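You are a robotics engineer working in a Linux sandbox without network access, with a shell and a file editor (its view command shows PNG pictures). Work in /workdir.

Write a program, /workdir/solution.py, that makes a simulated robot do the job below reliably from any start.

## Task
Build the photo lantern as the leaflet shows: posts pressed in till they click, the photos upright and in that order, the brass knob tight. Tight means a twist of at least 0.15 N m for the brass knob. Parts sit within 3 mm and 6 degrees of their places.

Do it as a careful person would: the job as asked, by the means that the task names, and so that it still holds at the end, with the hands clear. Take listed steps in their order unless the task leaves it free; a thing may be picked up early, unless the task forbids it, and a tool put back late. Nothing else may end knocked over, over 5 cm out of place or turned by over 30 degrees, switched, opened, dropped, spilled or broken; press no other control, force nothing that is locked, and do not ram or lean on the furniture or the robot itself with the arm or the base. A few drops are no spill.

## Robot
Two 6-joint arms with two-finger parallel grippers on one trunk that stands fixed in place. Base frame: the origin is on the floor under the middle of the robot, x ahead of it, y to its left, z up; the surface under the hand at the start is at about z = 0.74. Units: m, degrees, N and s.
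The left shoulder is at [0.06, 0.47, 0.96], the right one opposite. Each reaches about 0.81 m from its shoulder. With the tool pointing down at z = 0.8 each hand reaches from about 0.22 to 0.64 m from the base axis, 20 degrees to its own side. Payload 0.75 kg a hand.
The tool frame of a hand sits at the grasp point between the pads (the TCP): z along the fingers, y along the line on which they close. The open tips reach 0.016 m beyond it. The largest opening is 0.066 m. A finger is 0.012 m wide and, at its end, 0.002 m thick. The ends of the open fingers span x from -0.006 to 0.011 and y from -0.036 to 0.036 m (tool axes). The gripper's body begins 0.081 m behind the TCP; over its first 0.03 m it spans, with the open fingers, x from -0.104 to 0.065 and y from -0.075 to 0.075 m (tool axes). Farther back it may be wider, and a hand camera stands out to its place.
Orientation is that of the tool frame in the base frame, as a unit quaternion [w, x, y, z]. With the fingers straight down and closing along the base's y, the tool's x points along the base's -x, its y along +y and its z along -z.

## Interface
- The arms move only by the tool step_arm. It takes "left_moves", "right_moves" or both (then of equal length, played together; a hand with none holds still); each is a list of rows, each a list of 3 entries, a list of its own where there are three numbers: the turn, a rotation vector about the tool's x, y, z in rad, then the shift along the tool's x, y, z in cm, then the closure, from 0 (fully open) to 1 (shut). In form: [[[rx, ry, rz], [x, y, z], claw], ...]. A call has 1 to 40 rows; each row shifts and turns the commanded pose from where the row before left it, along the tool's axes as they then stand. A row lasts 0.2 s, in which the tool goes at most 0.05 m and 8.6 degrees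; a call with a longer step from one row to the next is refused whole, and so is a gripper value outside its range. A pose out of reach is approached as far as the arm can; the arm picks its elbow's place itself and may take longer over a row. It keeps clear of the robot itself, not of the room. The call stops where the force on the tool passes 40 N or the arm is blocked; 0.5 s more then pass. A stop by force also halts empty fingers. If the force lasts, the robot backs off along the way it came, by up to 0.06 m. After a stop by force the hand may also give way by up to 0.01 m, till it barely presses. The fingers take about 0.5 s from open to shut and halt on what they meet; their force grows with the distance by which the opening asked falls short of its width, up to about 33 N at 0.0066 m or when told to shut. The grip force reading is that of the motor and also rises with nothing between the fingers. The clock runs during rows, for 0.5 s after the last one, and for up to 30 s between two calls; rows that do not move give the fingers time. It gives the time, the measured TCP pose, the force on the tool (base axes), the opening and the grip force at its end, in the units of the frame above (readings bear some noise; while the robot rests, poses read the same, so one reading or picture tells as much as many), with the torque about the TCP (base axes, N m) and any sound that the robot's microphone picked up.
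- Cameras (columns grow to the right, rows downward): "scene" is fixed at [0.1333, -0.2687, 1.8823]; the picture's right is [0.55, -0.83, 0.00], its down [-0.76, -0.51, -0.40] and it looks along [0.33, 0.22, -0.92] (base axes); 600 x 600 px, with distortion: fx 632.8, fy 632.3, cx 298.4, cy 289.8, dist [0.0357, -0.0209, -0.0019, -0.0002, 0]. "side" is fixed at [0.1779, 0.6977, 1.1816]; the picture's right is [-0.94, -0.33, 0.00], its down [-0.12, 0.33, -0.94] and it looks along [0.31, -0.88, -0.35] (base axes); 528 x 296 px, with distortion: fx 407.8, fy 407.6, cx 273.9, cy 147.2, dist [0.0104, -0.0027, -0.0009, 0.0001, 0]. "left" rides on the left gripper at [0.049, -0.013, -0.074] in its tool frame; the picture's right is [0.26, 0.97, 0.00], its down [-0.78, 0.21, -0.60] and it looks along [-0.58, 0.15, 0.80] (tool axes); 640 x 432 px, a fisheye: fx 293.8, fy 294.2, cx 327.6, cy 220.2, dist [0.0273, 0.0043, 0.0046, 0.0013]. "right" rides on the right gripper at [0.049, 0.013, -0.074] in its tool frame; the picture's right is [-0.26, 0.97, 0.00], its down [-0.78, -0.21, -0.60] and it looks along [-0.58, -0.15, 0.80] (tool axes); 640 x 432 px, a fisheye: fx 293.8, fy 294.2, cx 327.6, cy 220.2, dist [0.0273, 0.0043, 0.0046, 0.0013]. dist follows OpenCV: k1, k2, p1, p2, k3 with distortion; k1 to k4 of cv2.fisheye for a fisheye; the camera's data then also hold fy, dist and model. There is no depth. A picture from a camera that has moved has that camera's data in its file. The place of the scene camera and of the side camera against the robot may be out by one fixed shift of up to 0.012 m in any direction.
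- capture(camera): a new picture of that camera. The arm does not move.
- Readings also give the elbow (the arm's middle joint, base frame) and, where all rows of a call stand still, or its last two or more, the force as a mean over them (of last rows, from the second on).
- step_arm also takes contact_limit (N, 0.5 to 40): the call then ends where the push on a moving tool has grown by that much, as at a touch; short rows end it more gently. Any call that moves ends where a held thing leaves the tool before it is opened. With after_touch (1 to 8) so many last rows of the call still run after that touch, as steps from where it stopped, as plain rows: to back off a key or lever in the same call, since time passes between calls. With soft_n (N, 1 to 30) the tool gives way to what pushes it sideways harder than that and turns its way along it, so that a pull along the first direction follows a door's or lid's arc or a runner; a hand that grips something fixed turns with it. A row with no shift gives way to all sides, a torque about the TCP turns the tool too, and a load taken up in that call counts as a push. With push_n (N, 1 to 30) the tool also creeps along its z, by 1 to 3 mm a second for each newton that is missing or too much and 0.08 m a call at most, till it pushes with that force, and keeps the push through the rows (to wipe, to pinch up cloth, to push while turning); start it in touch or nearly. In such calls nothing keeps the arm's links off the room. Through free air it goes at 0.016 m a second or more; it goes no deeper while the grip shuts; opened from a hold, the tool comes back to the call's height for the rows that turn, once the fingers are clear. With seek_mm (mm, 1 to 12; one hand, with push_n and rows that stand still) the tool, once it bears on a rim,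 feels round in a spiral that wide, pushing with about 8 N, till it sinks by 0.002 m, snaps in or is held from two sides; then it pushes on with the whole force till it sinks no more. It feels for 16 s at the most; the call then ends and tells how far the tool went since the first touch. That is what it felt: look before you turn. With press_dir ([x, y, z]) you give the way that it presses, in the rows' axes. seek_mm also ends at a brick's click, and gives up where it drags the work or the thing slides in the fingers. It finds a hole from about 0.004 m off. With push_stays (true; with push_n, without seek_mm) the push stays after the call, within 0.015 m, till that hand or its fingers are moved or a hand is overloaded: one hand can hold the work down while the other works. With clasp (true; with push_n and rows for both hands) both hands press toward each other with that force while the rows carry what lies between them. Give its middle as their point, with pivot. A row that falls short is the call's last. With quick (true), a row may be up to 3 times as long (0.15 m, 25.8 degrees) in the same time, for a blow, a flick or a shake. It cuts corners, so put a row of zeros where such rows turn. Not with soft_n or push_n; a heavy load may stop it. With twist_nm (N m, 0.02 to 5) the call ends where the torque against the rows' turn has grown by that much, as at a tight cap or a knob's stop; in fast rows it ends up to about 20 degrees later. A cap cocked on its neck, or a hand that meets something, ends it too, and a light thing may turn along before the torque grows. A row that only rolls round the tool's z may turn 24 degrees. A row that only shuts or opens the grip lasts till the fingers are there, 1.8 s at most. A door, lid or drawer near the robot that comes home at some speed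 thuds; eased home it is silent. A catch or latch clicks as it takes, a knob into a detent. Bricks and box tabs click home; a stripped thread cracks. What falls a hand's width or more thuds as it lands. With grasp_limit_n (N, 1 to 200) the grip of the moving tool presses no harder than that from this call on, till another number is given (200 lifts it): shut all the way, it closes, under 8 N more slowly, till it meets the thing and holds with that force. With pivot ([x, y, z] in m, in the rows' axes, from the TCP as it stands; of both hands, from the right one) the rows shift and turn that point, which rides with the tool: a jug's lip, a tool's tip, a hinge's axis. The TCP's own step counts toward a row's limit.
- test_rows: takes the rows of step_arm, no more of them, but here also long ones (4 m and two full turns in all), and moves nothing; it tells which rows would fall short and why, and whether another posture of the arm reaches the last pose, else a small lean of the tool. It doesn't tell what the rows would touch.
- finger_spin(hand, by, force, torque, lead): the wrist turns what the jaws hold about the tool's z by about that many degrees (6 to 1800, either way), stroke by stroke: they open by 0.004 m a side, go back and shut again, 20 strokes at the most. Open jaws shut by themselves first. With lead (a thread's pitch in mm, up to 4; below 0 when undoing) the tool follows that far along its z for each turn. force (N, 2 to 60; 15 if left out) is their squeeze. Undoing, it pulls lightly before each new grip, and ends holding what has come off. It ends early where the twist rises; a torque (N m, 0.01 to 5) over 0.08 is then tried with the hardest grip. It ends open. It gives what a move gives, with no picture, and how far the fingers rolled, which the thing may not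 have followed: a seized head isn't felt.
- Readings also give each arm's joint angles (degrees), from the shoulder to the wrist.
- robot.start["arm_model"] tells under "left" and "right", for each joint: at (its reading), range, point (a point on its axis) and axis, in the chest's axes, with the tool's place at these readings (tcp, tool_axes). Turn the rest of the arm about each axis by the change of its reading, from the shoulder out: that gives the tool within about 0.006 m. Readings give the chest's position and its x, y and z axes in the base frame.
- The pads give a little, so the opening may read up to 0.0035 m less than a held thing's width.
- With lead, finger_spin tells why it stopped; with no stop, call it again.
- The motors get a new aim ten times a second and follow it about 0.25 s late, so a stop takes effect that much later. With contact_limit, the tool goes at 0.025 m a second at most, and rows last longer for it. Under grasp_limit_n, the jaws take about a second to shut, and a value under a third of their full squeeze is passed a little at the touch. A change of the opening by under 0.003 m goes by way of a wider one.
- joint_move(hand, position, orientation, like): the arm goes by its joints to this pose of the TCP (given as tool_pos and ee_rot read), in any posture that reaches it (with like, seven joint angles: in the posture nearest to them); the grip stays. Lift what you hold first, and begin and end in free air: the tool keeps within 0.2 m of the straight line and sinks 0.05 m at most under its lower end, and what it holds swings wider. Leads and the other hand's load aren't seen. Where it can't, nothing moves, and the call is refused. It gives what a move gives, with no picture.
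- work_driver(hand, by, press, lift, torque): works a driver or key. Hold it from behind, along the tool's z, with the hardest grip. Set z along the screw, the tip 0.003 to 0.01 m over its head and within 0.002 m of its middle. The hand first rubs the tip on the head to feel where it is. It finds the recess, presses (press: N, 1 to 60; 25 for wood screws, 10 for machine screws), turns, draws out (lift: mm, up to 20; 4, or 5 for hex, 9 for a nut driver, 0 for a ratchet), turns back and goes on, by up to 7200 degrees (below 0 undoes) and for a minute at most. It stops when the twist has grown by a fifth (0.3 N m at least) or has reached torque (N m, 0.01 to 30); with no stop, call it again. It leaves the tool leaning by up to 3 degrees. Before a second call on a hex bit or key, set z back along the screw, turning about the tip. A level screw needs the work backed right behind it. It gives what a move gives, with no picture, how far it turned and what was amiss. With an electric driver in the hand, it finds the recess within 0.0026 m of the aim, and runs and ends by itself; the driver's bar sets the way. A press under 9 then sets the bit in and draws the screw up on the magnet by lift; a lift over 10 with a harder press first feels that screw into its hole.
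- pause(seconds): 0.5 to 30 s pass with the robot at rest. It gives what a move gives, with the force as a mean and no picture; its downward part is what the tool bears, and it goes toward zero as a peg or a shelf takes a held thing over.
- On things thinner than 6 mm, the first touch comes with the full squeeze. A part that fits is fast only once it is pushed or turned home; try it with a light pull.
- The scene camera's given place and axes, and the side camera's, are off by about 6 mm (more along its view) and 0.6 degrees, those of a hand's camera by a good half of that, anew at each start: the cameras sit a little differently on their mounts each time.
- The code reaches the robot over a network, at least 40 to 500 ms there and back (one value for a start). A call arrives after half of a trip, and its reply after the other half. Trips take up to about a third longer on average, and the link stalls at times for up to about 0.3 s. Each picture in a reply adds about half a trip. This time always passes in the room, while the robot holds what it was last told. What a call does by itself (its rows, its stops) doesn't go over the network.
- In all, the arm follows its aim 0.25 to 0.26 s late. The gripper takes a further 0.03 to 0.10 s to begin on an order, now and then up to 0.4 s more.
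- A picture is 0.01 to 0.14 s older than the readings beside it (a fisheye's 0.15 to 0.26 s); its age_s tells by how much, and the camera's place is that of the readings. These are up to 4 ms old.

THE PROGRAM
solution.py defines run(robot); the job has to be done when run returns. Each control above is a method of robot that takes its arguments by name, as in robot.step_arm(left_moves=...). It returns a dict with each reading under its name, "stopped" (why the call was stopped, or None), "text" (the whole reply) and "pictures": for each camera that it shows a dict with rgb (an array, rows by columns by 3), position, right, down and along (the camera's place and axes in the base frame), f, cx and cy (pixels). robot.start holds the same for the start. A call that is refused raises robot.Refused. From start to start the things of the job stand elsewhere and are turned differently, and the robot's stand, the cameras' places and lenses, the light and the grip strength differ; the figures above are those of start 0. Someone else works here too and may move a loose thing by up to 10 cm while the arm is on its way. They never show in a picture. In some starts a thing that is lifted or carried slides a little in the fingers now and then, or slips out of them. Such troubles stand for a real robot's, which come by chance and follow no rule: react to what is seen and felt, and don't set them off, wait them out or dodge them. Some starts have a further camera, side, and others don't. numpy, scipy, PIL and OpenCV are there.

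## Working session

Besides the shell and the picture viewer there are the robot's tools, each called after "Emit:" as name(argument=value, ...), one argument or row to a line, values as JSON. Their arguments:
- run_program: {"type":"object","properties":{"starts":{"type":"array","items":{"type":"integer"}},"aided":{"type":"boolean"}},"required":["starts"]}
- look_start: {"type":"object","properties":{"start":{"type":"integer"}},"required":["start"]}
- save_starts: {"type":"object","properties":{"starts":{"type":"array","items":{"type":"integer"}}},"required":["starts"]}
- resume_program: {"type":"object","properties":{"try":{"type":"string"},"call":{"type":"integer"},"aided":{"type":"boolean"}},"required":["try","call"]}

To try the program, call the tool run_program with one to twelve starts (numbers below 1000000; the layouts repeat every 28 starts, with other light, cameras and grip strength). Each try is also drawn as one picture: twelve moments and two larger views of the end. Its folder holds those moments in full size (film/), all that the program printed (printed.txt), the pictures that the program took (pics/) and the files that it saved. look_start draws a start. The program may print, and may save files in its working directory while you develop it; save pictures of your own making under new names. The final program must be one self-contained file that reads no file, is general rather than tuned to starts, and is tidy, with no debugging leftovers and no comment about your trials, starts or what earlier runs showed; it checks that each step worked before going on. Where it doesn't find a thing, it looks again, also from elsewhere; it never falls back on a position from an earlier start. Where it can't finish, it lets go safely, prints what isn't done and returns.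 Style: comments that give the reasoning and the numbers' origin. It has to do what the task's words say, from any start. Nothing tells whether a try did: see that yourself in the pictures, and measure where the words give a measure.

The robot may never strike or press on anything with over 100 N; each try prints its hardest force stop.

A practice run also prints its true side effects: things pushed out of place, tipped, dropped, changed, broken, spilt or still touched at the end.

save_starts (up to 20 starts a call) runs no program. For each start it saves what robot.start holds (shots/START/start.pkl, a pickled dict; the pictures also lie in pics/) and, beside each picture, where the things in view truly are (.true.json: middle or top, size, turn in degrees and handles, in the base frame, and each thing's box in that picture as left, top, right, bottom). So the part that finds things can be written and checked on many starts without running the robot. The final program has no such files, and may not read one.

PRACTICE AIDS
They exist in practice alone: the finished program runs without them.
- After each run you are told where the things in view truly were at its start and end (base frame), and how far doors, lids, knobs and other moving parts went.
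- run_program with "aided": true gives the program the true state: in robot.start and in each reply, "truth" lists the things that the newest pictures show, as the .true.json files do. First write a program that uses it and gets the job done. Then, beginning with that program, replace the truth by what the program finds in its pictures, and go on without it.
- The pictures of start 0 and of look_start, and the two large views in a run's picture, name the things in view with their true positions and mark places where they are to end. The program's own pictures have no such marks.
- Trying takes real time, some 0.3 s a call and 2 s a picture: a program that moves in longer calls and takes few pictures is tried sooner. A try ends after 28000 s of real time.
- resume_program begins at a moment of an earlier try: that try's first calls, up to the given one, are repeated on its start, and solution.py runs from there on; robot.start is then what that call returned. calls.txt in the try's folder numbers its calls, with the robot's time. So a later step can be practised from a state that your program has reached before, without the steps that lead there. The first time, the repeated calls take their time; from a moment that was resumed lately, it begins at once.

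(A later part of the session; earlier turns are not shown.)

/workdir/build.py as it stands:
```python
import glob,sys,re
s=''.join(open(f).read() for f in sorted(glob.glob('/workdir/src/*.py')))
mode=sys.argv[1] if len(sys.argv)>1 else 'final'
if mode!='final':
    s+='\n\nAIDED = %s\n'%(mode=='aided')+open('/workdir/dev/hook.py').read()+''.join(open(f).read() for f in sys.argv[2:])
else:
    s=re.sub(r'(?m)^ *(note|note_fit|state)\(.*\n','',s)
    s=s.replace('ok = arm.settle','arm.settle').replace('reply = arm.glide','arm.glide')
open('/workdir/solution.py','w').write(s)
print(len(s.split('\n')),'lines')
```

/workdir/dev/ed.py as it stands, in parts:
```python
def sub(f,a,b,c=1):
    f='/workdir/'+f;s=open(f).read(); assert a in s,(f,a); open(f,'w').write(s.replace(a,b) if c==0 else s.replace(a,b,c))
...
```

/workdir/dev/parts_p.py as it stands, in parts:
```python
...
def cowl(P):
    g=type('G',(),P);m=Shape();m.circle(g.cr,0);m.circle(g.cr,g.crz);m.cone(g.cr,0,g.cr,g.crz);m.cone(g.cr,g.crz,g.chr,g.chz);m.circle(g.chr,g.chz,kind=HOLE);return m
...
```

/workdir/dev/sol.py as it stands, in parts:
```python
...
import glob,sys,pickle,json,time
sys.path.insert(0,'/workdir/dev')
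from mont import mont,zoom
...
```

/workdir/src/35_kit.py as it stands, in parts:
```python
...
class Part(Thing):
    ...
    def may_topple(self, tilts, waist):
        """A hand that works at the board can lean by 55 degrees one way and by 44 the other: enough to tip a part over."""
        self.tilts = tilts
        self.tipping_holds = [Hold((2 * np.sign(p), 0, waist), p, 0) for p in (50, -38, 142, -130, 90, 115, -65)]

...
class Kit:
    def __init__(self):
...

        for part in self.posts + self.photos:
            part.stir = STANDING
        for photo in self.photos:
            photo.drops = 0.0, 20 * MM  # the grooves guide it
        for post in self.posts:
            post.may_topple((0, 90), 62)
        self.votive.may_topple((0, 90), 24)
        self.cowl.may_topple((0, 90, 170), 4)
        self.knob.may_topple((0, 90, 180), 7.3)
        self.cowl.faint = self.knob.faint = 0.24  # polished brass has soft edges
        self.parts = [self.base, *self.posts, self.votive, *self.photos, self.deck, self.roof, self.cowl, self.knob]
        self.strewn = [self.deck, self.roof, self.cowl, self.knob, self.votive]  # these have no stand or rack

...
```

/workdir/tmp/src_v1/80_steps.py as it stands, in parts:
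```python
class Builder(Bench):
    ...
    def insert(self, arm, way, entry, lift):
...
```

```bash
cd /workdir; export OMP_NUM_THREADS=1; cat > /tmp/e1.py <<'EOF'
import sys; sys.path.insert(0,'/workdir/dev')
from ed import *
sub('src/35_kit.py','self.cowl.may_topple((0, 90, 170), 4)','self.cowl.may_topple((0, 170), 4)')
EOF
python3 /tmp/e1.py; python3 build.py dev; cp -r src tmp/src_v4; cat dev/brief.sh; cat dev/sol.py; cat dev/show.py
```

```text
2366 lines
grep -E "TRUTH|TROUBLE|MOVE|close [a-z]+ [01]|tipping|Error|line " $1/log.txt | grep -v "close up" | sed 's/array//g; s/np.float64//g; s/  */ /g; s/[][(),]//g; s/\. / /g; s/0\././g; s/TRUTH/T/' | uniq | tr '\n' ';' | cut -c1-${2:-1800}; echo
"""Loads the sources and the hook; a fake robot for dry runs of planning."""
import glob,sys,pickle,json,time
sys.path.insert(0,'/workdir/dev')
from mont import mont,zoom
import tr
AIDED=False
for _f in sorted(glob.glob('/workdir/src/*.py'))+['/workdir/dev/hook.py']: exec(compile(open(_f).read(),_f,'exec'))
def draw(v,things,others=(),s=2,gamma=.7,spacing=4):
    im=cv2.resize((255*(v.rgb[...,::-1]/255.)**gamma).astype(np.uint8),None,fx=s,fy=s,interpolation=cv2.INTER_CUBIC)
    m=v.marks(things,others,spacing)
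    for p,w in zip(m.pixels,m.weight): cv2.circle(im,tuple(np.round(((p+.5)*s-.5)*16).astype(int)),12,(0,0,255) if w>.5 else (0,255,255),-1,cv2.LINE_AA,4)
    return im
class Fake:
    """Kinematics with backlash only."""
    class Refused(Exception): pass
    def __init__(s,n):
        s.start=tr.start(n);th,p=tr.truth(n);s.start['truth']=list(th.values());s.arms={h:Arm(s,h) for h in('left','right')};s.t=0;s.n=0
        s.q={h:a.q for h,a in s.arms.items()};s.aim={h:a.chain(a.balanced(a.q))[2] for h,a in s.arms.items()};s.w={h:.066 for h in s.arms};s.hold=0.
    noise=0;rng=np.random.default_rng(0);nz=np.zeros(6);amp=1
    def wander(s,h,r,p):
        if s.noise and (norm(p)>.005 or norm(r)>.01*DEG):
            s.nz=.82*s.nz+.57*s.rng.normal(size=6);s.amp=np.hypot(1,norm(p)/1.15)
        return nudged(s.aim[h],s.noise*s.nz*np.r_[[.45*MM*s.amp]*3,[.11*DEG]*3])
    def reply(s):
        o=dict(t=s.t,stopped=None,text='',pictures={})
        for h,a in s.arms.items():
            T=a.chain(s.q[h])[2]
            o.update({h+'_tool_pos':T[:3,3],h+'_ee_rot':np.roll(Rotation.from_matrix(T[:3,:3]).as_quat(),1),h+'_width':s.w[h],h+'_contact_force':[0,0,0],h+'_torque':[0,0,0],h+'_joint angles':np.insert(s.q[h]*a.signs/DEG,2,0)})
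        return o
    def step_arm(s,**k):
        s.n+=1
        for h,a in s.arms.items():
            for r,p,c in k.get(h+'_moves',[]):
                assert norm(r)<8.6*DEG and norm(p)<5 and 0<=c<=1
                s.aim[h]=s.aim[h]@pose(np.array(p)/100,turn(r));qc=a.joints_for(s.wander(h,r,p))[0]-(a.balanced(s.q[h])-s.q[h])*1.05;s.q[h]=np.clip(s.q[h],qc-FRICTION*1.1,qc+FRICTION*1.1);s.w[h]=max(.066*(1-c),s.hold);s.t+=.2
        s.t+=.7;return s.reply()
    def finger_spin(s,**k): return s.reply()
    def pause(s,**k): return s.reply()
class Replay:
    class Refused(Exception): pass
    def __init__(s,run):
        s.dir='/workdir/runs/'+run;s.looks,s.calls,s.start=pickle.load(open(s.dir+'/rec.pkl','rb'));s.t=0;s.n=0;s.calls={c[0]:c for c in s.calls}
        caps=[n for n in sorted(s.calls) if s.calls[n][1]=='capture'];s.files=dict(zip(caps[::-1],sorted(glob.glob(s.dir+'/pics/*.png'),key=lambda f:-int(f.split('/')[-1].split('_')[0]))))
    def pause(s,**k):
        s.n+=1;return s.calls[s.n][3]
    def capture(s,camera):
        s.n+=1;p=dict(s.calls[s.n][4][camera]);p['rgb']=cv2.imread(s.files[s.n])[...,::-1].copy();return dict(pictures={camera:p})
def bench_for(robot):
    f=Arm.find_camera;Arm.find_camera=lambda s,p:1
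    b=Builder(robot);Arm.find_camera=f;return b
"""show.py RUN:CALL[:before] ... -> tmp/a.png with the fitted edges drawn."""
from sol import *
import os
if os.path.exists('/workdir/tmp/a.png'): os.remove('/workdir/tmp/a.png')
ims=[];R={};args=[a for a in sys.argv[1:] if ':' in a];opt=[a for a in sys.argv[1:] if ':' not in a]
for a in args:
    run,n,*w=a.split(':');n=int(n)
    r=R[run]=R.get(run) or Replay(run);b=bench_for(r)
    n,side,before,after=min(r.looks,key=lambda l:abs(l[0]-n))
    restore(b,before if w else after);arm=getattr(b,side);r.n=n
    v=View(r.capture(side)['pictures'][side],arm.tool,arm.mount)
    v.riders=arm.hand(np.eye(4),arm.width,.2*MM)[:2]
    th=[b.board]+[p for p in b.parts if p.pose[2,3]>.5]
    im=draw(v,th,b.other(arm).body(),spacing=1e5 if 'raw' in opt else 6)
    ims.append(im[150:750,300:1000] if 'mid' in opt else im)
cols=1 if len(ims)==1 else 2 if len(ims)<5 else 3
cv2.imwrite('/workdir/tmp/a.png',mont(ims,cols,min(1,1400/cols/ims[0].shape[1]),args))
```

Emit:
run_program(
  starts=[17,18,19,20,21,22,23,24,25,26,27],
)

```text
start 17: the program ran to its end; ended at 1716 s after 716 calls; force stops 0; side effects: none; picture: runs/023_start17/film.png
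truly, at the start (base frame, m): weighted lantern base middle [0.547, -0.027, 0.764], turned 77.0 degrees; flameless votive middle [0.418, -0.118, 0.782], turned 167.0 degrees; spring photo middle [0.492, 0.115, 0.799], turned -90.0 degrees; summer photo middle [0.607, 0.24, 0.799], turned -90.0 degrees; autumn photo middle [0.492, 0.24, 0.799], turned -90.0 degrees; winter photo middle [0.607, 0.115, 0.799], turned -90.0 degrees; roof deck middle [0.363, 0.219, 0.78], turned 97.0 degrees; pitched roof middle [0.346, -0.287, 0.766], turned -176.0 degrees; roof cowl middle [0.483, -0.401, 0.751], turned 126.0 degrees; grooved post middle [0.605, -0.16, 0.812], turned -90.0 degrees; grooved post middle [0.605, -0.22, 0.812], turned -90.0 degrees; grooved post middle [0.605, -0.28, 0.812], turned -90.0 degrees; grooved post middle [0.605, -0.34, 0.812], turned -90.0 degrees; brass knob middle [0.339, -0.091, 0.759], turned -43.0 degrees; yellow baby t-shirt middle [0.553, -0.928, 0.765], its own corners (two of the hem, then the upper outer ends) [[0.509, -0.907, 0.746], [0.541, -0.911, 0.747], [0.491, -0.898, 0.748], [0.584, -0.982, 0.746]], the middle of its top edge [0.561, -0.859, 0.747], 28% lying open; linen basket middle [0.545, -0.92, 0.757], turned -90.0 degrees
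truly, at the end (base frame, m): weighted lantern base middle [0.361, 0.02, 0.764], turned 74.0 degrees; flameless votive middle [0.362, 0.02, 0.807], turned -179.0 degrees; spring photo middle [0.374, 0.062, 0.829], turned -16.0 degrees; summer photo middle [0.319, 0.032, 0.829], turned -106.0 degrees; autumn photo middle [0.349, -0.024, 0.829], turned -16.0 degrees; winter photo middle [0.404, 0.008, 0.829], turned -106.0 degrees; roof deck middle [0.361, 0.02, 0.912], turned 163.0 degrees; pitched roof middle [0.362, 0.02, 0.908], turned 163.0 degrees; roof cowl middle [0.361, 0.02, 0.931], turned -104.0 degrees; grooved post middle [0.417, 0.05, 0.828], turned -16.0 degrees; grooved post middle [0.331, 0.075, 0.828], turned -16.0 degrees; grooved post middle [0.392, -0.036, 0.828], turned -17.0 degrees; grooved post middle [0.306, -0.011, 0.828], turned -16.0 degrees; brass knob middle [0.361, 0.02, 0.948], turned -109.0 degrees; yellow baby t-shirt middle [0.553, -0.928, 0.765], its own corners (two of the hem, then the upper outer ends) [[0.509, -0.907, 0.746], [0.541, -0.911, 0.747], [0.491, -0.898, 0.748], [0.584, -0.982, 0.746]], the middle of its top edge [0.561, -0.859, 0.747], 28% lying open; linen basket middle [0.545, -0.92, 0.757], turned -90.0 degrees
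fit the knob: the knob isn't where it was
The lantern is built.
real 3138 cpu 248

start 18: the program did not end by itself; ended at 69 s after 14 calls; force stops 0; side effects: none; picture: runs/023_start18/film.png
truly, at the start (base frame, m): weighted lantern base middle [0.407, -0.028, 0.764], turned 137.0 degrees; flameless votive middle [0.624, 0.021, 0.782], turned 150.0 degrees; spring photo middle [0.492, 0.115, 0.799], turned -90.0 degrees; summer photo middle [0.607, 0.24, 0.799], turned -90.0 degrees; autumn photo middle [0.492, 0.24, 0.799], turned -90.0 degrees; winter photo middle [0.607, 0.115, 0.799], turned -90.0 degrees; roof deck middle [0.359, 0.133, 0.78], turned 88.0 degrees; pitched roof middle [0.359, -0.293, 0.766], turned 92.0 degrees; roof cowl middle [0.712, -0.364, 0.746], turned -52.0 degrees; grooved post middle [0.605, -0.16, 0.812], turned -90.0 degrees; grooved post middle [0.605, -0.22, 0.812], turned -90.0 degrees; grooved post middle [0.605, -0.28, 0.812], turned -90.0 degrees; grooved post middle [0.605, -0.34, 0.812], turned -90.0 degrees; brass knob middle [0.476, -0.359, 0.759], turned 38.0 degrees; yellow baby t-shirt middle [0.553, -0.928, 0.765], its own corners (two of the hem, then the upper outer ends) [[0.509, -0.907, 0.746], [0.541, -0.911, 0.747], [0.491, -0.898, 0.748], [0.584, -0.982, 0.746]], the middle of its top edge [0.561, -0.859, 0.747], 28% lying open; linen basket middle [0.545, -0.92, 0.757], turned -90.0 degrees
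truly, at the end (base frame, m): weighted lantern base middle [0.407, -0.028, 0.764], turned 137.0 degrees; flameless votive middle [0.624, 0.021, 0.782], turned 150.0 degrees; spring photo middle [0.492, 0.115, 0.799], turned -90.0 degrees; summer photo middle [0.607, 0.24, 0.799], turned -90.0 degrees; autumn photo middle [0.492, 0.24, 0.799], turned -90.0 degrees; winter photo middle [0.607, 0.115, 0.799], turned -90.0 degrees; roof deck middle [0.359, 0.133, 0.78], turned 88.0 degrees; pitched roof middle [0.359, -0.293, 0.766], turned 92.0 degrees; roof cowl middle [0.712, -0.364, 0.746], turned -52.0 degrees; grooved post middle [0.605, -0.16, 0.812], turned -90.0 degrees; grooved post middle [0.605, -0.22, 0.812], turned -90.0 degrees; grooved post middle [0.605, -0.28, 0.812], turned -90.0 degrees; grooved post middle [0.605, -0.34, 0.812], turned -90.0 degrees; brass knob middle [0.476, -0.359, 0.759], turned 38.0 degrees; lantern project board middle [0.47, -0.035, 0.751], turned -90.0 degrees

start 19: the simulator could not run this start; take another

start 20: the program ran to its end; ended at 2512 s after 996 calls; force stops 1, the hardest at 40 N; side effects: none; picture: runs/023_start20/film.png
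truly, at the start (base frame, m): weighted lantern base middle [0.383, -0.056, 0.764], turned -64.0 degrees; flameless votive middle [0.539, -0.386, 0.782], turned -40.0 degrees; spring photo middle [0.492, 0.065, 0.799], turned -90.0 degrees; summer photo middle [0.607, 0.19, 0.799], turned -90.0 degrees; autumn photo middle [0.492, 0.19, 0.799], turned -90.0 degrees; winter photo middle [0.607, 0.065, 0.799], turned -90.0 degrees; roof deck middle [0.403, 0.163, 0.78], turned -19.0 degrees; pitched roof middle [0.361, -0.226, 0.766], turned -92.0 degrees; roof cowl middle [0.464, -0.281, 0.755], turned -7.0 degrees; grooved post middle [0.605, -0.21, 0.812], turned -90.0 degrees; grooved post middle [0.605, -0.27, 0.812], turned -90.0 degrees; grooved post middle [0.605, -0.33, 0.812], turned -90.0 degrees; grooved post middle [0.605, -0.39, 0.812], turned -90.0 degrees; brass knob middle [0.304, -0.34, 0.759], turned 155.0 degrees; yellow baby t-shirt middle [0.553, -0.978, 0.765], its own corners (two of the hem, then the upper outer ends) [[0.509, -0.957, 0.746], [0.541, -0.961, 0.747], [0.491, -0.948, 0.748], [0.584, -1.032, 0.746]], the middle of its top edge [0.561, -0.909, 0.747], 28% lying open; linen basket middle [0.545, -0.97, 0.757], turned -90.0 degrees
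truly, at the end (base frame, m): weighted lantern base middle [0.358, -0.013, 0.764], turned -89.0 degrees; flameless votive middle [0.359, -0.012, 0.807], turned 36.0 degrees; spring photo middle [0.404, -0.012, 0.829], turned -89.0 degrees; autumn photo middle [0.313, -0.013, 0.829], turned -89.0 degrees; winter photo middle [0.359, -0.058, 0.829], turned 1.0 degrees; roof deck middle [0.358, -0.013, 0.912], turned -89.0 degrees; pitched roof middle [0.358, -0.013, 0.908], turned 1.0 degrees; roof cowl middle [0.358, -0.013, 0.931], turned 67.0 degrees; grooved post middle [0.402, 0.033, 0.828], turned 1.0 degrees; grooved post middle [0.312, 0.032, 0.828], turned 1.0 degrees; grooved post middle [0.404, -0.057, 0.828], turned 0.0 degrees; grooved post middle [0.314, -0.058, 0.828], turned 1.0 degrees; brass knob middle [0.358, -0.013, 0.947], turned -173.0 degrees
bring the base within reach: the base isn't where it was
fit the deck: the base isn't where it was
fit the cowl: stopped in row 10 (right hand): the held thing left the tool; the commanded pose is now the measured one
fit the cowl: stopped in row 12 (right hand): the held thing left the tool; the commanded pose is now the measured one
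fit the knob: stopped in row 20 (right hand): the held thing left the tool; the commanded pose is now the measured one
fit the knob: stopped in row 2 (right hand): the force on the tool passed its limit at 40 N (the readings are from after the stop); the commanded pose is now the measured one
fit the knob: stopped in row 1 (right hand): the held thing left the tool; the commanded pose is now the measured one
fit the knob: stopped in row 12 (right hand): the held thing left the tool; the commanded pose is now the measured one
The lantern is built.
real 4403 cpu 397

start 21: the simulator could not run this start; take another

start 22: the program ran to its end; ended at 1798 s after 826 calls; force stops 0; side effects: none; picture: runs/023_start22/film.png
truly, at the start (base frame, m): weighted lantern base middle [0.56, -0.042, 0.764], turned -52.0 degrees; flameless votive middle [0.539, 0.156, 0.782], turned -104.0 degrees; spring photo middle [0.492, 0.115, 0.799], turned -90.0 degrees; summer photo middle [0.607, 0.24, 0.799], turned -90.0 degrees; autumn photo middle [0.492, 0.24, 0.799], turned -90.0 degrees; winter photo middle [0.607, 0.115, 0.799], turned -90.0 degrees; roof deck middle [0.399, 0.253, 0.78], turned -103.0 degrees; pitched roof middle [0.335, -0.111, 0.766], turned -91.0 degrees; roof cowl middle [0.638, -0.434, 0.746], turned 65.0 degrees; grooved post middle [0.605, -0.16, 0.812], turned -90.0 degrees; grooved post middle [0.605, -0.22, 0.812], turned -90.0 degrees; grooved post middle [0.605, -0.28, 0.812], turned -90.0 degrees; grooved post middle [0.605, -0.34, 0.812], turned -90.0 degrees; brass knob middle [0.442, -0.193, 0.759], turned 79.0 degrees; lantern project board middle [0.47, -0.035, 0.751], turned -90.0 degrees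; yellow baby t-shirt middle [0.553, -0.928, 0.765], its own corners (two of the hem, then the upper outer ends) [[0.509, -0.907, 0.746], [0.541, -0.911, 0.747], [0.491, -0.898, 0.748], [0.584, -0.982, 0.746]], the middle of its top edge [0.561, -0.859, 0.747], 28% lying open
truly, at the end (base frame, m): weighted lantern base middle [0.368, 0.056, 0.764], turned -13.0 degrees; flameless votive middle [0.369, 0.056, 0.807], turned -106.0 degrees; spring photo middle [0.379, 0.099, 0.829], turned -13.0 degrees; summer photo middle [0.325, 0.066, 0.829], turned -103.0 degrees; autumn photo middle [0.358, 0.012, 0.829], turned -13.0 degrees; winter photo middle [0.413, 0.046, 0.829], turned -103.0 degrees; roof deck middle [0.401, 0.246, 0.78], turned -103.0 degrees; pitched roof middle [0.472, -0.46, 0.757], turned -180.0 degrees; roof cowl middle [0.638, -0.434, 0.746], turned 65.0 degrees; grooved post middle [0.422, 0.09, 0.828], turned -14.0 degrees; grooved post middle [0.335, 0.11, 0.828], turned -14.0 degrees; grooved post middle [0.402, 0.002, 0.828], turned -14.0 degrees; grooved post middle [0.314, 0.022, 0.828], turned -13.0 degrees; brass knob middle [0.442, -0.193, 0.759], turned 79.0 degrees; yellow baby t-shirt middle [0.553, -0.928, 0.765], its own corners (two of the hem, then the upper outer ends) [[0.509, -0.907, 0.746], [0.541, -0.911, 0.747], [0.491, -0.898, 0.748], [0.584, -0.982, 0.746]], the middle of its top edge [0.561, -0.859, 0.747], 28% lying open; linen basket middle [0.545, -0.92, 0.757], turned -90.0 degrees
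fit the votive: the votive isn't where it was
fit the votive: no hand can bring the votive there
fit the orange photo: the orange photo isn't in its seat
fit the deck: the base isn't where it was
fit the deck: the base isn't where it was
fit the deck: the base isn't where it was
fit the deck: the base isn't where it was
fit the deck: the base isn't where it was
fit the deck: the base isn't where it was
Not done: fit the deck, fit the roof, fit the cowl, fit the knob, tighten the knob
real 3185 cpu 325

start 23: the program ran to its end; ended at 2319 s after 749 calls; force stops 0; side effects: none; picture: runs/023_start23/film.png
truly, at the start (base frame, m): weighted lantern base middle [0.341, 0.081, 0.764], turned -9.0 degrees; flameless votive middle [0.324, -0.078, 0.782], turned 164.0 degrees; spring photo middle [0.442, 0.165, 0.799], turned -90.0 degrees; summer photo middle [0.557, 0.29, 0.799], turned -90.0 degrees; autumn photo middle [0.442, 0.29, 0.799], turned -90.0 degrees; winter photo middle [0.557, 0.165, 0.799], turned -90.0 degrees; roof deck middle [0.321, 0.243, 0.78], turned 14.0 degrees; pitched roof middle [0.458, -0.312, 0.766], turned 175.0 degrees; roof cowl middle [0.361, -0.311, 0.755], turned 4.0 degrees; grooved post middle [0.555, -0.11, 0.812], turned -90.0 degrees; grooved post middle [0.555, -0.17, 0.812], turned -90.0 degrees; grooved post middle [0.555, -0.23, 0.812], turned -90.0 degrees; grooved post middle [0.555, -0.29, 0.812], turned -90.0 degrees; brass knob middle [0.671, -0.23, 0.75], turned -165.0 degrees; lantern project board middle [0.42, 0.015, 0.751], turned -90.0 degrees; lantern leaflet middle [0.723, 0.029, 0.873], turned -90.0 degrees
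truly, at the end (base frame, m): weighted lantern base middle [0.322, -0.02, 0.764], turned -16.0 degrees; flameless votive middle [0.322, -0.019, 0.807], turned 164.0 degrees; spring photo middle [0.365, -0.032, 0.829], turned -105.0 degrees; summer photo middle [0.333, 0.023, 0.829], turned -15.0 degrees; autumn photo middle [0.278, -0.008, 0.829], turned -105.0 degrees; winter photo middle [0.31, -0.064, 0.829], turned -15.0 degrees; roof deck middle [0.322, -0.02, 0.912], turned -16.0 degrees; pitched roof middle [0.322, -0.019, 0.908], turned -106.0 degrees; roof cowl middle [0.322, -0.02, 0.931], turned 47.0 degrees; grooved post middle [0.377, 0.011, 0.828], turned -17.0 degrees; grooved post middle [0.29, 0.036, 0.828], turned -16.0 degrees; grooved post middle [0.353, -0.075, 0.828], turned -16.0 degrees; grooved post middle [0.266, -0.051, 0.828], turned -16.0 degrees; brass knob middle [0.608, -0.633, 0.75], turned 116.0 degrees; yellow baby t-shirt middle [0.503, -0.878, 0.765], its own corners (two of the hem, then the upper outer ends) [[0.459, -0.857, 0.746], [0.491, -0.861, 0.747], [0.441, -0.848, 0.748], [0.534, -0.932, 0.746]], the middle of its top edge [0.511, -0.809, 0.747], 28% lying open; linen basket middle [0.495, -0.87, 0.757], turned -90.0 degrees
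fit the knob: stopped in row 14 (right hand): the held thing left the tool; the commanded pose is now the measured one
fit the knob: the knob isn't where it was
fit the knob: the knob isn't where it was
fit the knob: the knob has fallen over and can't be stood up
fit the knob: the knob has fallen over and can't be stood up
fit the knob: the knob has fallen over and can't be stood up
Not done: fit the knob, tighten the knob
real 3751 cpu 547

start 24: the program ran to its end; ended at 1658 s after 731 calls; force stops 0; side effects: none; picture: runs/023_start24/film.png
truly, at the start (base frame, m): weighted lantern base middle [0.36, 0.091, 0.764], turned 71.0 degrees; flameless votive middle [0.518, -0.329, 0.773], turned -76.0 degrees; spring photo middle [0.492, 0.215, 0.799], turned -90.0 degrees; summer photo middle [0.607, 0.34, 0.799], turned -90.0 degrees; autumn photo middle [0.492, 0.34, 0.799], turned -90.0 degrees; winter photo middle [0.607, 0.215, 0.799], turned -90.0 degrees; roof deck middle [0.391, 0.376, 0.78], turned 50.0 degrees; pitched roof middle [0.362, -0.091, 0.766], turned -81.0 degrees; roof cowl middle [0.732, -0.273, 0.746], turned 21.0 degrees; grooved post middle [0.605, -0.06, 0.812], turned -90.0 degrees; grooved post middle [0.605, -0.12, 0.812], turned -90.0 degrees; grooved post middle [0.605, -0.18, 0.812], turned -90.0 degrees; grooved post middle [0.605, -0.24, 0.812], turned -90.0 degrees; brass knob middle [0.473, -0.148, 0.759], turned -118.0 degrees; yellow baby t-shirt middle [0.553, -0.828, 0.765], its own corners (two of the hem, then the upper outer ends) [[0.509, -0.807, 0.746], [0.541, -0.811, 0.747], [0.491, -0.798, 0.748], [0.584, -0.882, 0.746]], the middle of its top edge [0.561, -0.759, 0.747], 28%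 lying open; linen basket middle [0.545, -0.82, 0.757], turned -90.0 degrees
truly, at the end (base frame, m): weighted lantern base middle [0.36, -0.03, 0.764], turned 76.0 degrees; flameless votive middle [0.359, -0.03, 0.807], turned -16.0 degrees; spring photo middle [0.371, 0.013, 0.829], turned -14.0 degrees; summer photo middle [0.317, -0.019, 0.829], turned -105.0 degrees; autumn photo middle [0.348, -0.074, 0.829], turned -14.0 degrees; winter photo middle [0.404, -0.042, 0.829], turned -104.0 degrees; roof deck middle [0.36, -0.03, 0.912], turned -15.0 degrees; pitched roof middle [0.36, -0.03, 0.908], turned -15.0 degrees; roof cowl middle [0.36, -0.03, 0.931], turned 74.0 degrees; grooved post middle [0.415, 0.002, 0.828], turned -15.0 degrees; grooved post middle [0.328, 0.025, 0.828], turned -15.0 degrees; grooved post middle [0.392, -0.085, 0.828], turned -15.0 degrees; grooved post middle [0.305, -0.062, 0.828], turned -15.0 degrees; brass knob middle [0.36, -0.03, 0.948], turned -135.0 degrees; yellow baby t-shirt middle [0.553, -0.828, 0.765], its own corners (two of the hem, then the upper outer ends) [[0.509, -0.807, 0.746], [0.541, -0.811, 0.747], [0.491, -0.798, 0.748], [0.584, -0.882, 0.746]], the middle of its top edge [0.561, -0.759, 0.747], 28% lying open; linen basket middle [0.545, -0.82, 0.757], turned -90.0 degrees
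The lantern is built.
real 3112 cpu 247

start 25: the program ran to its end; ended at 1524 s after 631 calls; force stops 0; side effects: none; picture: runs/023_start25/film.png
truly, at the start (base frame, m): weighted lantern base middle [0.505, 0.013, 0.764], turned -19.0 degrees; flameless votive middle [0.283, -0.291, 0.782], turned -174.0 degrees; spring photo middle [0.442, 0.165, 0.799], turned -90.0 degrees; summer photo middle [0.557, 0.29, 0.799], turned -90.0 degrees; autumn photo middle [0.442, 0.29, 0.799], turned -90.0 degrees; winter photo middle [0.557, 0.165, 0.799], turned -90.0 degrees; roof deck middle [0.354, 0.345, 0.78], turned -6.0 degrees; pitched roof middle [0.34, -0.198, 0.766], turned -90.0 degrees; roof cowl middle [0.343, 0.077, 0.755], turned -122.0 degrees; grooved post middle [0.555, -0.11, 0.812], turned -90.0 degrees; grooved post middle [0.555, -0.17, 0.812], turned -90.0 degrees; grooved post middle [0.555, -0.23, 0.812], turned -90.0 degrees; grooved post middle [0.555, -0.29, 0.812], turned -90.0 degrees; brass knob middle [0.283, -0.01, 0.759], turned 92.0 degrees; yellow baby t-shirt middle [0.503, -0.878, 0.765], its own corners (two of the hem, then the upper outer ends) [[0.459, -0.857, 0.746], [0.491, -0.861, 0.747], [0.441, -0.848, 0.748], [0.534, -0.932, 0.746]], the middle of its top edge [0.511, -0.809, 0.747], 28% lying open; linen basket middle [0.495, -0.87, 0.757], turned -90.0 degrees
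truly, at the end (base frame, m): weighted lantern base middle [0.318, 0.019, 0.764], turned -13.0 degrees; flameless votive middle [0.319, 0.019, 0.807], turned -143.0 degrees; spring photo middle [0.362, 0.008, 0.829], turned -103.0 degrees; summer photo middle [0.328, 0.062, 0.829], turned -13.0 degrees; autumn photo middle [0.275, 0.029, 0.829], turned -103.0 degrees; winter photo middle [0.308, -0.026, 0.829], turned -13.0 degrees; roof deck middle [0.318, 0.019, 0.912], turned -13.0 degrees; pitched roof middle [0.318, 0.019, 0.908], turned -103.0 degrees; roof cowl middle [0.431, 0.218, 0.774], turned -120.0 degrees; grooved post middle [0.372, 0.052, 0.828], turned -14.0 degrees; grooved post middle [0.284, 0.072, 0.828], turned -14.0 degrees; grooved post middle [0.352, -0.035, 0.828], turned -14.0 degrees; grooved post middle [0.264, -0.015, 0.828], turned -14.0 degrees; brass knob middle [0.272, 0.19, 0.759], turned -58.0 degrees; yellow baby t-shirt middle [0.503, -0.878, 0.765], its own corners (two of the hem, then the upper outer ends) [[0.459, -0.857, 0.746], [0.491, -0.861, 0.747], [0.441, -0.848, 0.748], [0.534, -0.932, 0.746]], the middle of its top edge [0.511, -0.809, 0.747], 28% lying open; linen basket middle [0.495, -0.87, 0.757], turned -90.0 degrees
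fit the cowl: stopped in row 27 (left hand): the held thing left the tool; the commanded pose is now the measured one
fit the cowl: the cowl has fallen over and can't be stood up
fit the cowl: the cowl has fallen over and can't be stood up
fit the cowl: the cowl has fallen over and can't be stood up
fit the cowl: the cowl has fallen over and can't be stood up
fit the cowl: the cowl has fallen over and can't be stood up
Not done: fit the cowl, fit the knob, tighten the knob
real 2898 cpu 317

start 26: the simulator could not run this start; take another

start 27: the simulator could not run this start; take another
```

```bash
cd /workdir; ls runs/023_start18; tail -5 runs/023_start18/printed.txt; tail -3 runs/023_start18/calls.txt; free -m; dmesg 2>/dev/null | tail -5; for n in 20 22 23 25; do echo "== $n"; grep -E "SLID|TROUBLE" runs/023_start$n/log.txt | sed 's/look \(.\).*SLID/look \1 SLID/; s/  */ /g; s/; the commanded.*//' | cut -c1-130; done
```

```text
calls.txt
film
film.png
pics
printed.txt
solution.py
12 35.1 s pause
13 35.2 s capture
14 68.9 s step_arm
               total        used        free      shared  buff/cache   available
Mem:            3984         376        3565          13         268        3607
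Swap:              0           0           0
== 20
TROUBLE 21 bring the base within reach the base isn't where it was
 #257 t703 look r SLID [-0.6 0.1 -3.8] [-0. -0.3 -0. ]
 #386 t1002 look r SLID [ 0.4 -0.1 3.2] [-0.1 0.3 0. ]
 #444 t1136 look r SLID [-1.3 -0.3 -3.4] [-0.1 0. 0. ]
 #447 t1144 look l SLID [ 0. -0.2 3.8] [ 0.7 -1.3 0.9]
TROUBLE 499 fit the deck the base isn't where it was
 #575 t1443 look r SLID [1.3 0. 6.6] [-0.3 0.4 0.3]
TROUBLE 613 fit the cowl stopped in row 10 (right hand): the held thing left the tool
TROUBLE 636 fit the cowl stopped in row 12 (right hand): the held thing left the tool
TROUBLE 704 fit the knob stopped in row 20 (right hand): the held thing left the tool
TROUBLE 750 fit the knob stopped in row 2 (right hand): the force on the tool passed its limit at 40 N (the readings are from afte
 #819 t2026 look r SLID [-0.3 -2. 23.5] [ 0.1 -0.4 0. ]
TROUBLE 821 fit the knob stopped in row 1 (right hand): the held thing left the tool
TROUBLE 842 fit the knob stopped in row 12 (right hand): the held thing left the tool
 #900 t2217 look r SLID [-3.1 -0.1 2. ] [-0.2 -1. -0. ]
== 22
TROUBLE 205 fit the votive the votive isn't where it was
TROUBLE 260 fit the votive no hand can bring the votive there
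 #461 t1010 look l SLID [0.1 0.1 3.3] [0.4 0.3 0.1]
TROUBLE 496 fit the orange photo the orange photo isn't in its seat
 #579 t1246 look r SLID [-0.6 -0.3 -3. ] [-0.2 -0.9 0.3]
TROUBLE 631 fit the deck the base isn't where it was
TROUBLE 666 fit the deck the base isn't where it was
TROUBLE 698 fit the deck the base isn't where it was
TROUBLE 734 fit the deck the base isn't where it was
TROUBLE 770 fit the deck the base isn't where it was
TROUBLE 806 fit the deck the base isn't where it was
== 23
 #256 t732 look r SLID [-0.3 -0.2 -3.2] [-0.1 -0.1 0. ]
 #352 t972 look r SLID [0.4 0. 3.2] [-0.1 0.4 -0. ]
 #393 t1072 look l SLID [1.9 0.1 8.4] [ 0.3 -2.7 0.3]
 #396 t1082 look r SLID [-0.3 -0.5 -4.4] [-0.4 -1.2 0.2]
 #402 t1096 look l SLID [1.1 0.4 6.3] [ 0.3 0.4 -0. ]
 #404 t1101 look r SLID [-0.4 -0.4 -3.5] [-0.3 -0.9 0.2]
TROUBLE 588 fit the knob stopped in row 14 (right hand): the held thing left the tool
TROUBLE 643 fit the knob the knob isn't where it was
TROUBLE 694 fit the knob the knob isn't where it was
TROUBLE 742 fit the knob the knob has fallen over and can't be stood up
TROUBLE 744 fit the knob the knob has fallen over and can't be stood up
TROUBLE 746 fit the knob the knob has fallen over and can't be stood up
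== 25
 #109 t292 look r SLID [ 1.2 -0.8 3. ] [ 0. 0.2 -0.7]
 #324 t757 look l SLID [-2.4 -0. 1.1] [ 0.7 -3. 0.6]
 #326 t761 look r SLID [ 2. -0.3 -1.2] [-0.1 2.5 -0.3]
 #549 t1254 look r SLID [1. 0. 3.7] [-0.2 1. -0. ]
TROUBLE 590 fit the cowl stopped in row 27 (left hand): the held thing left the tool
TROUBLE 619 fit the cowl the cowl has fallen over and can't be stood up
TROUBLE 621 fit the cowl the cowl has fallen over and can't be stood up
TROUBLE 623 fit the cowl the cowl has fallen over and can't be stood up
TROUBLE 625 fit the cowl the cowl has fallen over and can't be stood up
TROUBLE 627 fit the cowl the cowl has fallen over and can't be stood up
```

View /workdir/runs/023_start20/film.png

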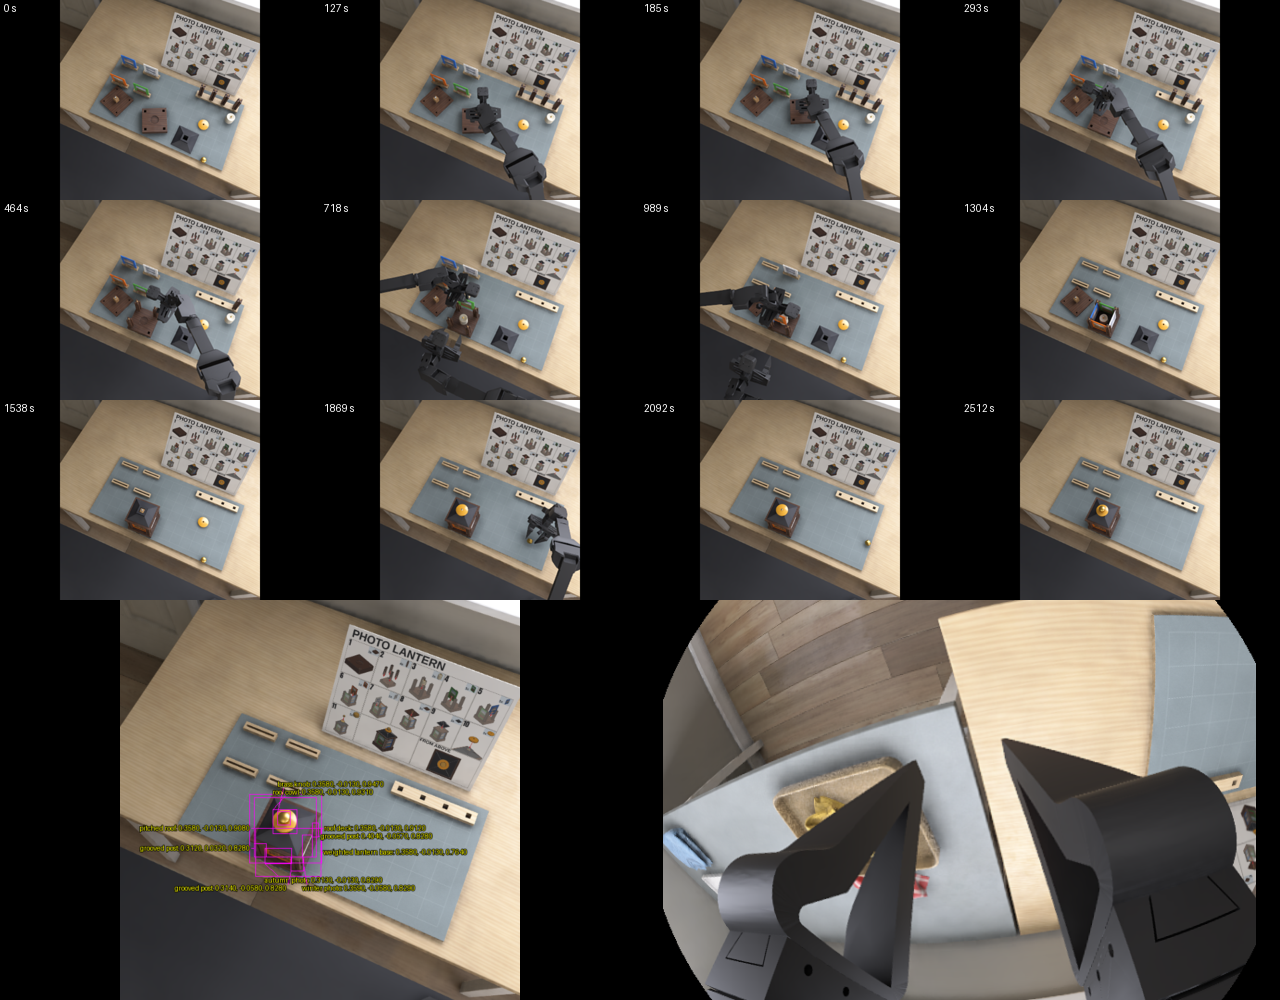

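```bash
cd /workdir; export OMP_NUM_THREADS=1; grep -B9 -A3 "TROUBLE 631" runs/023_start22/log.txt | cut -c1-170;  grep -B2 "TROUBLE 666" runs/023_start22/log.txt | cut -c1-170; grep -B5 -A8 "TROUBLE 496" runs/023_start22/log.txt | cut -c1-170; grep -B3 -E "TROUBLE (21|499) " runs/023_start20/log.txt | cut -c1-170; cd dev; python3 show.py 023_start22:630 023_start22:665 023_start20:498 023_start20:20
```

```text
   travel right None 0 0.0 28 [0.03 0.03]
   travel left 0.04 0 0.0 22 [0.02 0.02]
  #616 t1328 look l [-0.3 -0.2 -1.1] [ 0.3  0.1 -0.1] 0.55 bas:0.16/58 gre:0.28/30 BAS=0.22/90 DEC=0.58/237 1.5s
  #620 t1338 look l [-0.6  0.  -0.5] [ 0.   0.1 -0. ] 0.60  DEC=0.58/311 1.2s
   width 0.0192
  #627 t1350 look l [ 0.7 -0.1  0.6] [-0.1 -0.   0. ] DEC=0.56/302 0.58  1.1s seen [ 0.  -0.2  0.2] [-0.   0.1  0. ]
BRING deck 0.02 0.0
   travel left 0.04 0 0.0 22 [0.01 0.02]
  #630 t1359 look l [-0.1 -0.2  0.3] [-0.3  0.   0.1] DEC=0.50/303 0.62  1.1s seen [-0.1  0.   0. ] [ 0.1  0.1 -0.1]
TROUBLE 631 fit the deck the base isn't where it was
  #635 t1368 look l [ 0.4 -0.1  1. ] [-0.1 -0.1  0. ] DEC=0.50/305 0.63  1.1s seen [-0.  0. -0.] [ 0.   0.1 -0. ]
BRING deck 0.01 0.0
   travel left 0 0 0.0 21 [0.03 0.01]
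   travel left 0.04 0 0.0 22 [0.01 0.02]
  #665 t1440 look l [0.  0.3 0.4] [-0.2 -0.   0.2] DEC=0.49/300 0.61  1.1s seen [-0.1  0.   0. ] [ 0.1  0.1 -0.1]
TROUBLE 666 fit the deck the base isn't where it was
  #488 t1060 look l [-0.2  0.1 -0.1] [-0.1  0.  -0. ] ORA=0.76/114 0.56 pos:0.17/74 pos:0.29/117 BAS=0.52/711 1.9s seen [ 0. -0.  2.] [ 0.4 -1.2  0.2]
   close up 4.6 ('right', array([ 359., -131.,  912.]))
  #490 t1064 look r [-0.4 -0.9 -2.3] [-0.2  0.2 -0.1] 0.52  ORA=0.74/86 1.3s seen [ 0.5 -0.1 -1.9] [-0.3  0.9 -0.1]
  #495 t1073 look l [0.3 0.2 1.3] [-0.2  0.   0.1] 0.59 pos:0.39/91 pos:0.38/85 ORA=0.65/47 1.3s
SEATED [-1.02 -5.16 -0.16] 2.3
TROUBLE 496 fit the orange photo the orange photo isn't in its seat
SEATED [-0.81 -5.16 -0.56] 2.3
PART orange photo 0.21
TAKE orange photo ('left', 17) 499
   travel right None 0 0.0 24 [0.03 0.03]
   travel left None 0 0.0 4 [0.03 0.02]
  #502 t1089 look l [-0.5  0.2 -1.1] [ 0.2  0.  -0.1] 0.56 pos:0.38/99 ora:0.39/102 ORA=0.76/146 1.5s
  #507 t1100 look l [ 0.  -0.4 -0.4] [ 0.  -0.1 -0. ] 0.59 pos:0.29/77 pos:0.33/107 ORA=0.68/191 1.3s
   width 0.0027
   travel right None 0 0.0 13 [0.03 0.03]
  #16 t126 look r [-2.4  1.5 -0. ] [ 0.2  0.3 -0.1] 0.56  BAS=0.59/263 1.4s
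  #20 t136 look r [ 0.   0.2 -0.3] [ 0.1 -0.  -0. ] 0.39 boa:0.39/532 bas:0.07/278 BAS=0.07/282 1.2s
TROUBLE 21 bring the base within reach the base isn't where it was
--
BRING deck 0.01 0.0
   travel left 0.04 0 0.0 19 [0.01 0.02]
  #498 t1258 look l [-0.6  0.6  0.1] [0. 0. 0.] DEC=0.57/310 0.67  1.1s seen [ 0.   0.1 -0.1] [ 0. -0. -0.]
TROUBLE 499 fit the deck the base isn't where it was
```

View /workdir/tmp/a.png

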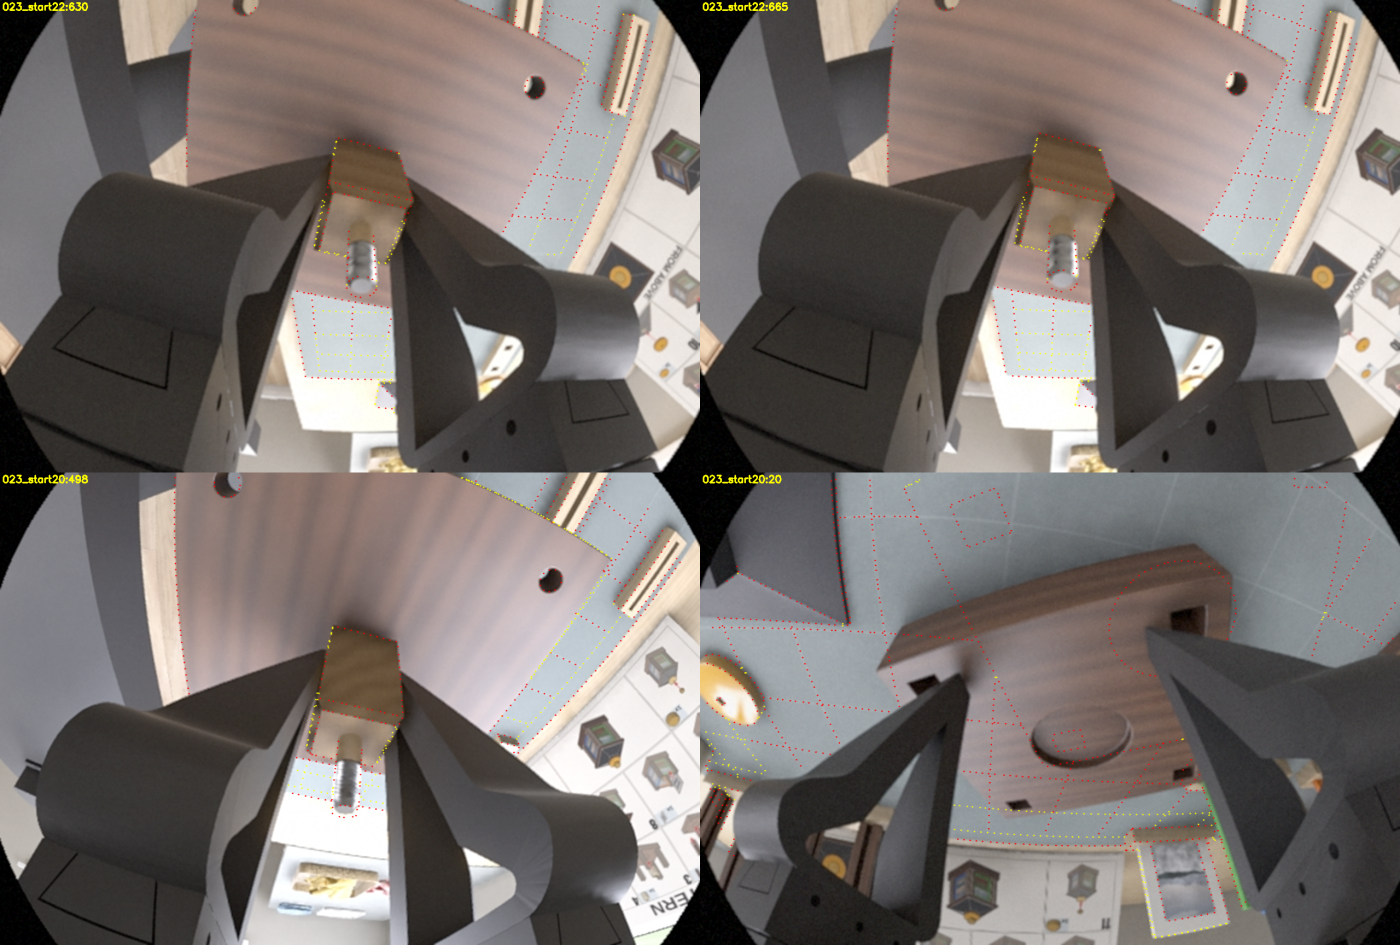

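```bash
cd /workdir; export OMP_NUM_THREADS=1; cat > dev/span.sh <<'EOF'
# span.sh RUN FROM TO : brief log between two TROUBLE numbers
sed -n "/TROUBLE $2 /,/TROUBLE $3 /p" /workdir/runs/$1/log.txt | grep -vE "travel|sink|settled|twist|stroke" | sed 's/array//g; s/np.float64//g; s/look \(.\) \[[^]]*\] \[[^]]*\]/\1/; s/ t[0-9]* / /; s/[0-9.]*s$//; s/[0-9.]*s seen.*//; s/; the commanded.*//; s/  */ /g; s/[][(),]//g; s/\. / /g; s/0\././g' | tr '\n' ';' | cut -c1-${4:-2500}; echo
EOF
bash dev/span.sh 023_start25 590 619; bash dev/span.sh 023_start23 588 742 3500; cd dev; python3 show.py 023_start22:616 023_start25:618 023_start23:642 023_start23:741
```

```text
TROUBLE 590 fit the cowl stopped in row 27 left hand: the held thing left the tool; found cowl .18  602 -167 752 170; close up 4.4 'right'  579 -232 838.; #597 r .76 ; close cowl .29  797 -350 755 154; #600 r .61 ; found cowl .23  606 -276 752 169; close up 4.2 'right'  582 -298 855.; #603 r .79 ; close cowl .14  804 -232 752 171; #606 l .56 ; found cowl .14 521 445 740 0; #609 r .61 dec:.39/54 roo:.40/62 ; found cowl .18  181 -333 740 0; close up 5.1 'right'  249 -319 838.; #612 r .82 ; close cowl .17  166 -251 752 167; #615 l .56 ; found cowl .24 222 284 752 170; close up 4.7 'left' 283 291 828.; #618 l .66 bas:.40/41 kno:.18/26 ; close cowl .4 158 247 759 146; tipping cost inf; tipping cost inf; tipping cost inf;TROUBLE 619 fit the cowl the cowl has fallen over and can't be stood up;

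TROUBLE 588 fit the knob stopped in row 14 right hand: the held thing left the tool; found knob .22  230 -197 753 90; close up 4.6 'right'  301 -208 834.; #595 r .78 ; close knob .14  171 -179 761 180; #598 r .62 ; found knob .17  215 -475 753 90; close up 5.3 'right'  278 -505 834.; #601 r .67 ; close knob .26  209 -284 753 90; #604 l .59 ; found knob .2 238 345 753 90; close up 4.5 'left' 285 351 833.; #607 l .74 ; close knob .24 319 359 751 104; #610 r .61 roo:.35/37 ; found knob .16 310 574 761 180; close up 4.2 'left' 286 579 844.; #613 l .55 ; close knob .12 424 560 740 0; #616 l .60 ; found knob .12 229 245 740 0; #620 r .63 ; found knob .2  220 -301 753 90; close up 4.6 'right'  290 -312 834.; #623 r .75 ; close knob .13  152 -225 740 0; #627 l .60 bas:.33/77 pos:.35/37 ; found knob .21 244 317 753 90; close up 4.5 'left' 290 324 833.; #630 l .73 ; close knob .16 265 359 753 90; #634 r .60 ; found knob .13  545 -340 753 90; #638 l .56 ; found knob .13 610 249 740 0; tipping cost .8;MOVE knob  209 -284 753  270 -191 749 90 0;TAKE knob 'right' 50 639; #642 r .73 kno:.15/52 KNO=.17/51 ;TROUBLE 643 fit the knob the knob isn't where it wa; found knob .22  230 -196 753 90; close up 4.6 'right'  301 -207 834.; #650 r .76 ; close knob .14  158 -174 740 0; #653 r .66 ; found knob .24  246 -328 753 90; close up 4.5 'right'  295 -338 834.; #656 r .77 ; close knob .13  227 -263 740 0; #659 l .58 ; found knob .22 229 340 753 90; close up 4.6 'left' 297 347 833.; #662 l .75 ; close knob .16 208 266 753 90; #665 r .60 dec:.39/42 roo:.36/36 ; found knob .17 266 502 753 90; close up 4.4 'left' 292 348 83.; #667 l .74 ; close knob .15 169 355 761 180; #670 l .60 ; found knob .14 229 243 740 0; #674 r .62 ; found knob .15 609 27 761 180; #678 l .59 bas:.34/65 pos:.34/36 ; found knob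 .19 244 328 753 90; close up 4.5 'left' 291 335 833.; #681 l .74 ; close knob .18 264 358 751 97; #685 r .62 ; found knob .11 547 104 770 180; #689 l .58 ; found knob .14 609 249 740 0; tipping cost .8;MOVE knob  209 -284 753  270 -191 749 90 0;TAKE knob 'right' 50 690; #693 r .86 ;TROUBLE 694 fit the knob the knob isn't where it wa; found knob .2  244 -210 753 90; close up 4.5 'right'  294 -220 834.; #701 r .77 ; close knob .13  172 -231 761 180; #704 r .63 ; found knob .16  214 -442 753 90; close up 6.2 'right'  177 -453 905.; #707 r .72 ; close knob .14  212 -156 753 90; #710 l .56 ; found knob .21 244 338 753 90; close up 4.5 'left' 290 345 833.; #713 l .76 ; close knob .23 168 318 767 148; #716 r .60 roo:.35/40 ; found knob .16 316 575 761 180; close up 4.2 'left' 291 580 845.; #719 l .59 ; close knob .11 429 383 761 180; #722 l .60 ; found knob .13 229 243 740 0; #726 r .61 ; found knob .2 244 224 753 90; close up 4.5 'left' 290 231 833.; #729 l .72 pos:.37/48 ; close knob .21 189 202 753 90; #733 l .59 bas:.32/67 pos:.34/34 ; found knob .13 251 327 753 90; #737 r .62 ; found knob .13  538 -339 753 90; #741 l .56 ; found knob .13 389 369 745 20; tipping cost inf; tipping cost inf; tipping cost inf;TROUBLE 742 fit the knob the knob has fallen over and can't be stood up;
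```

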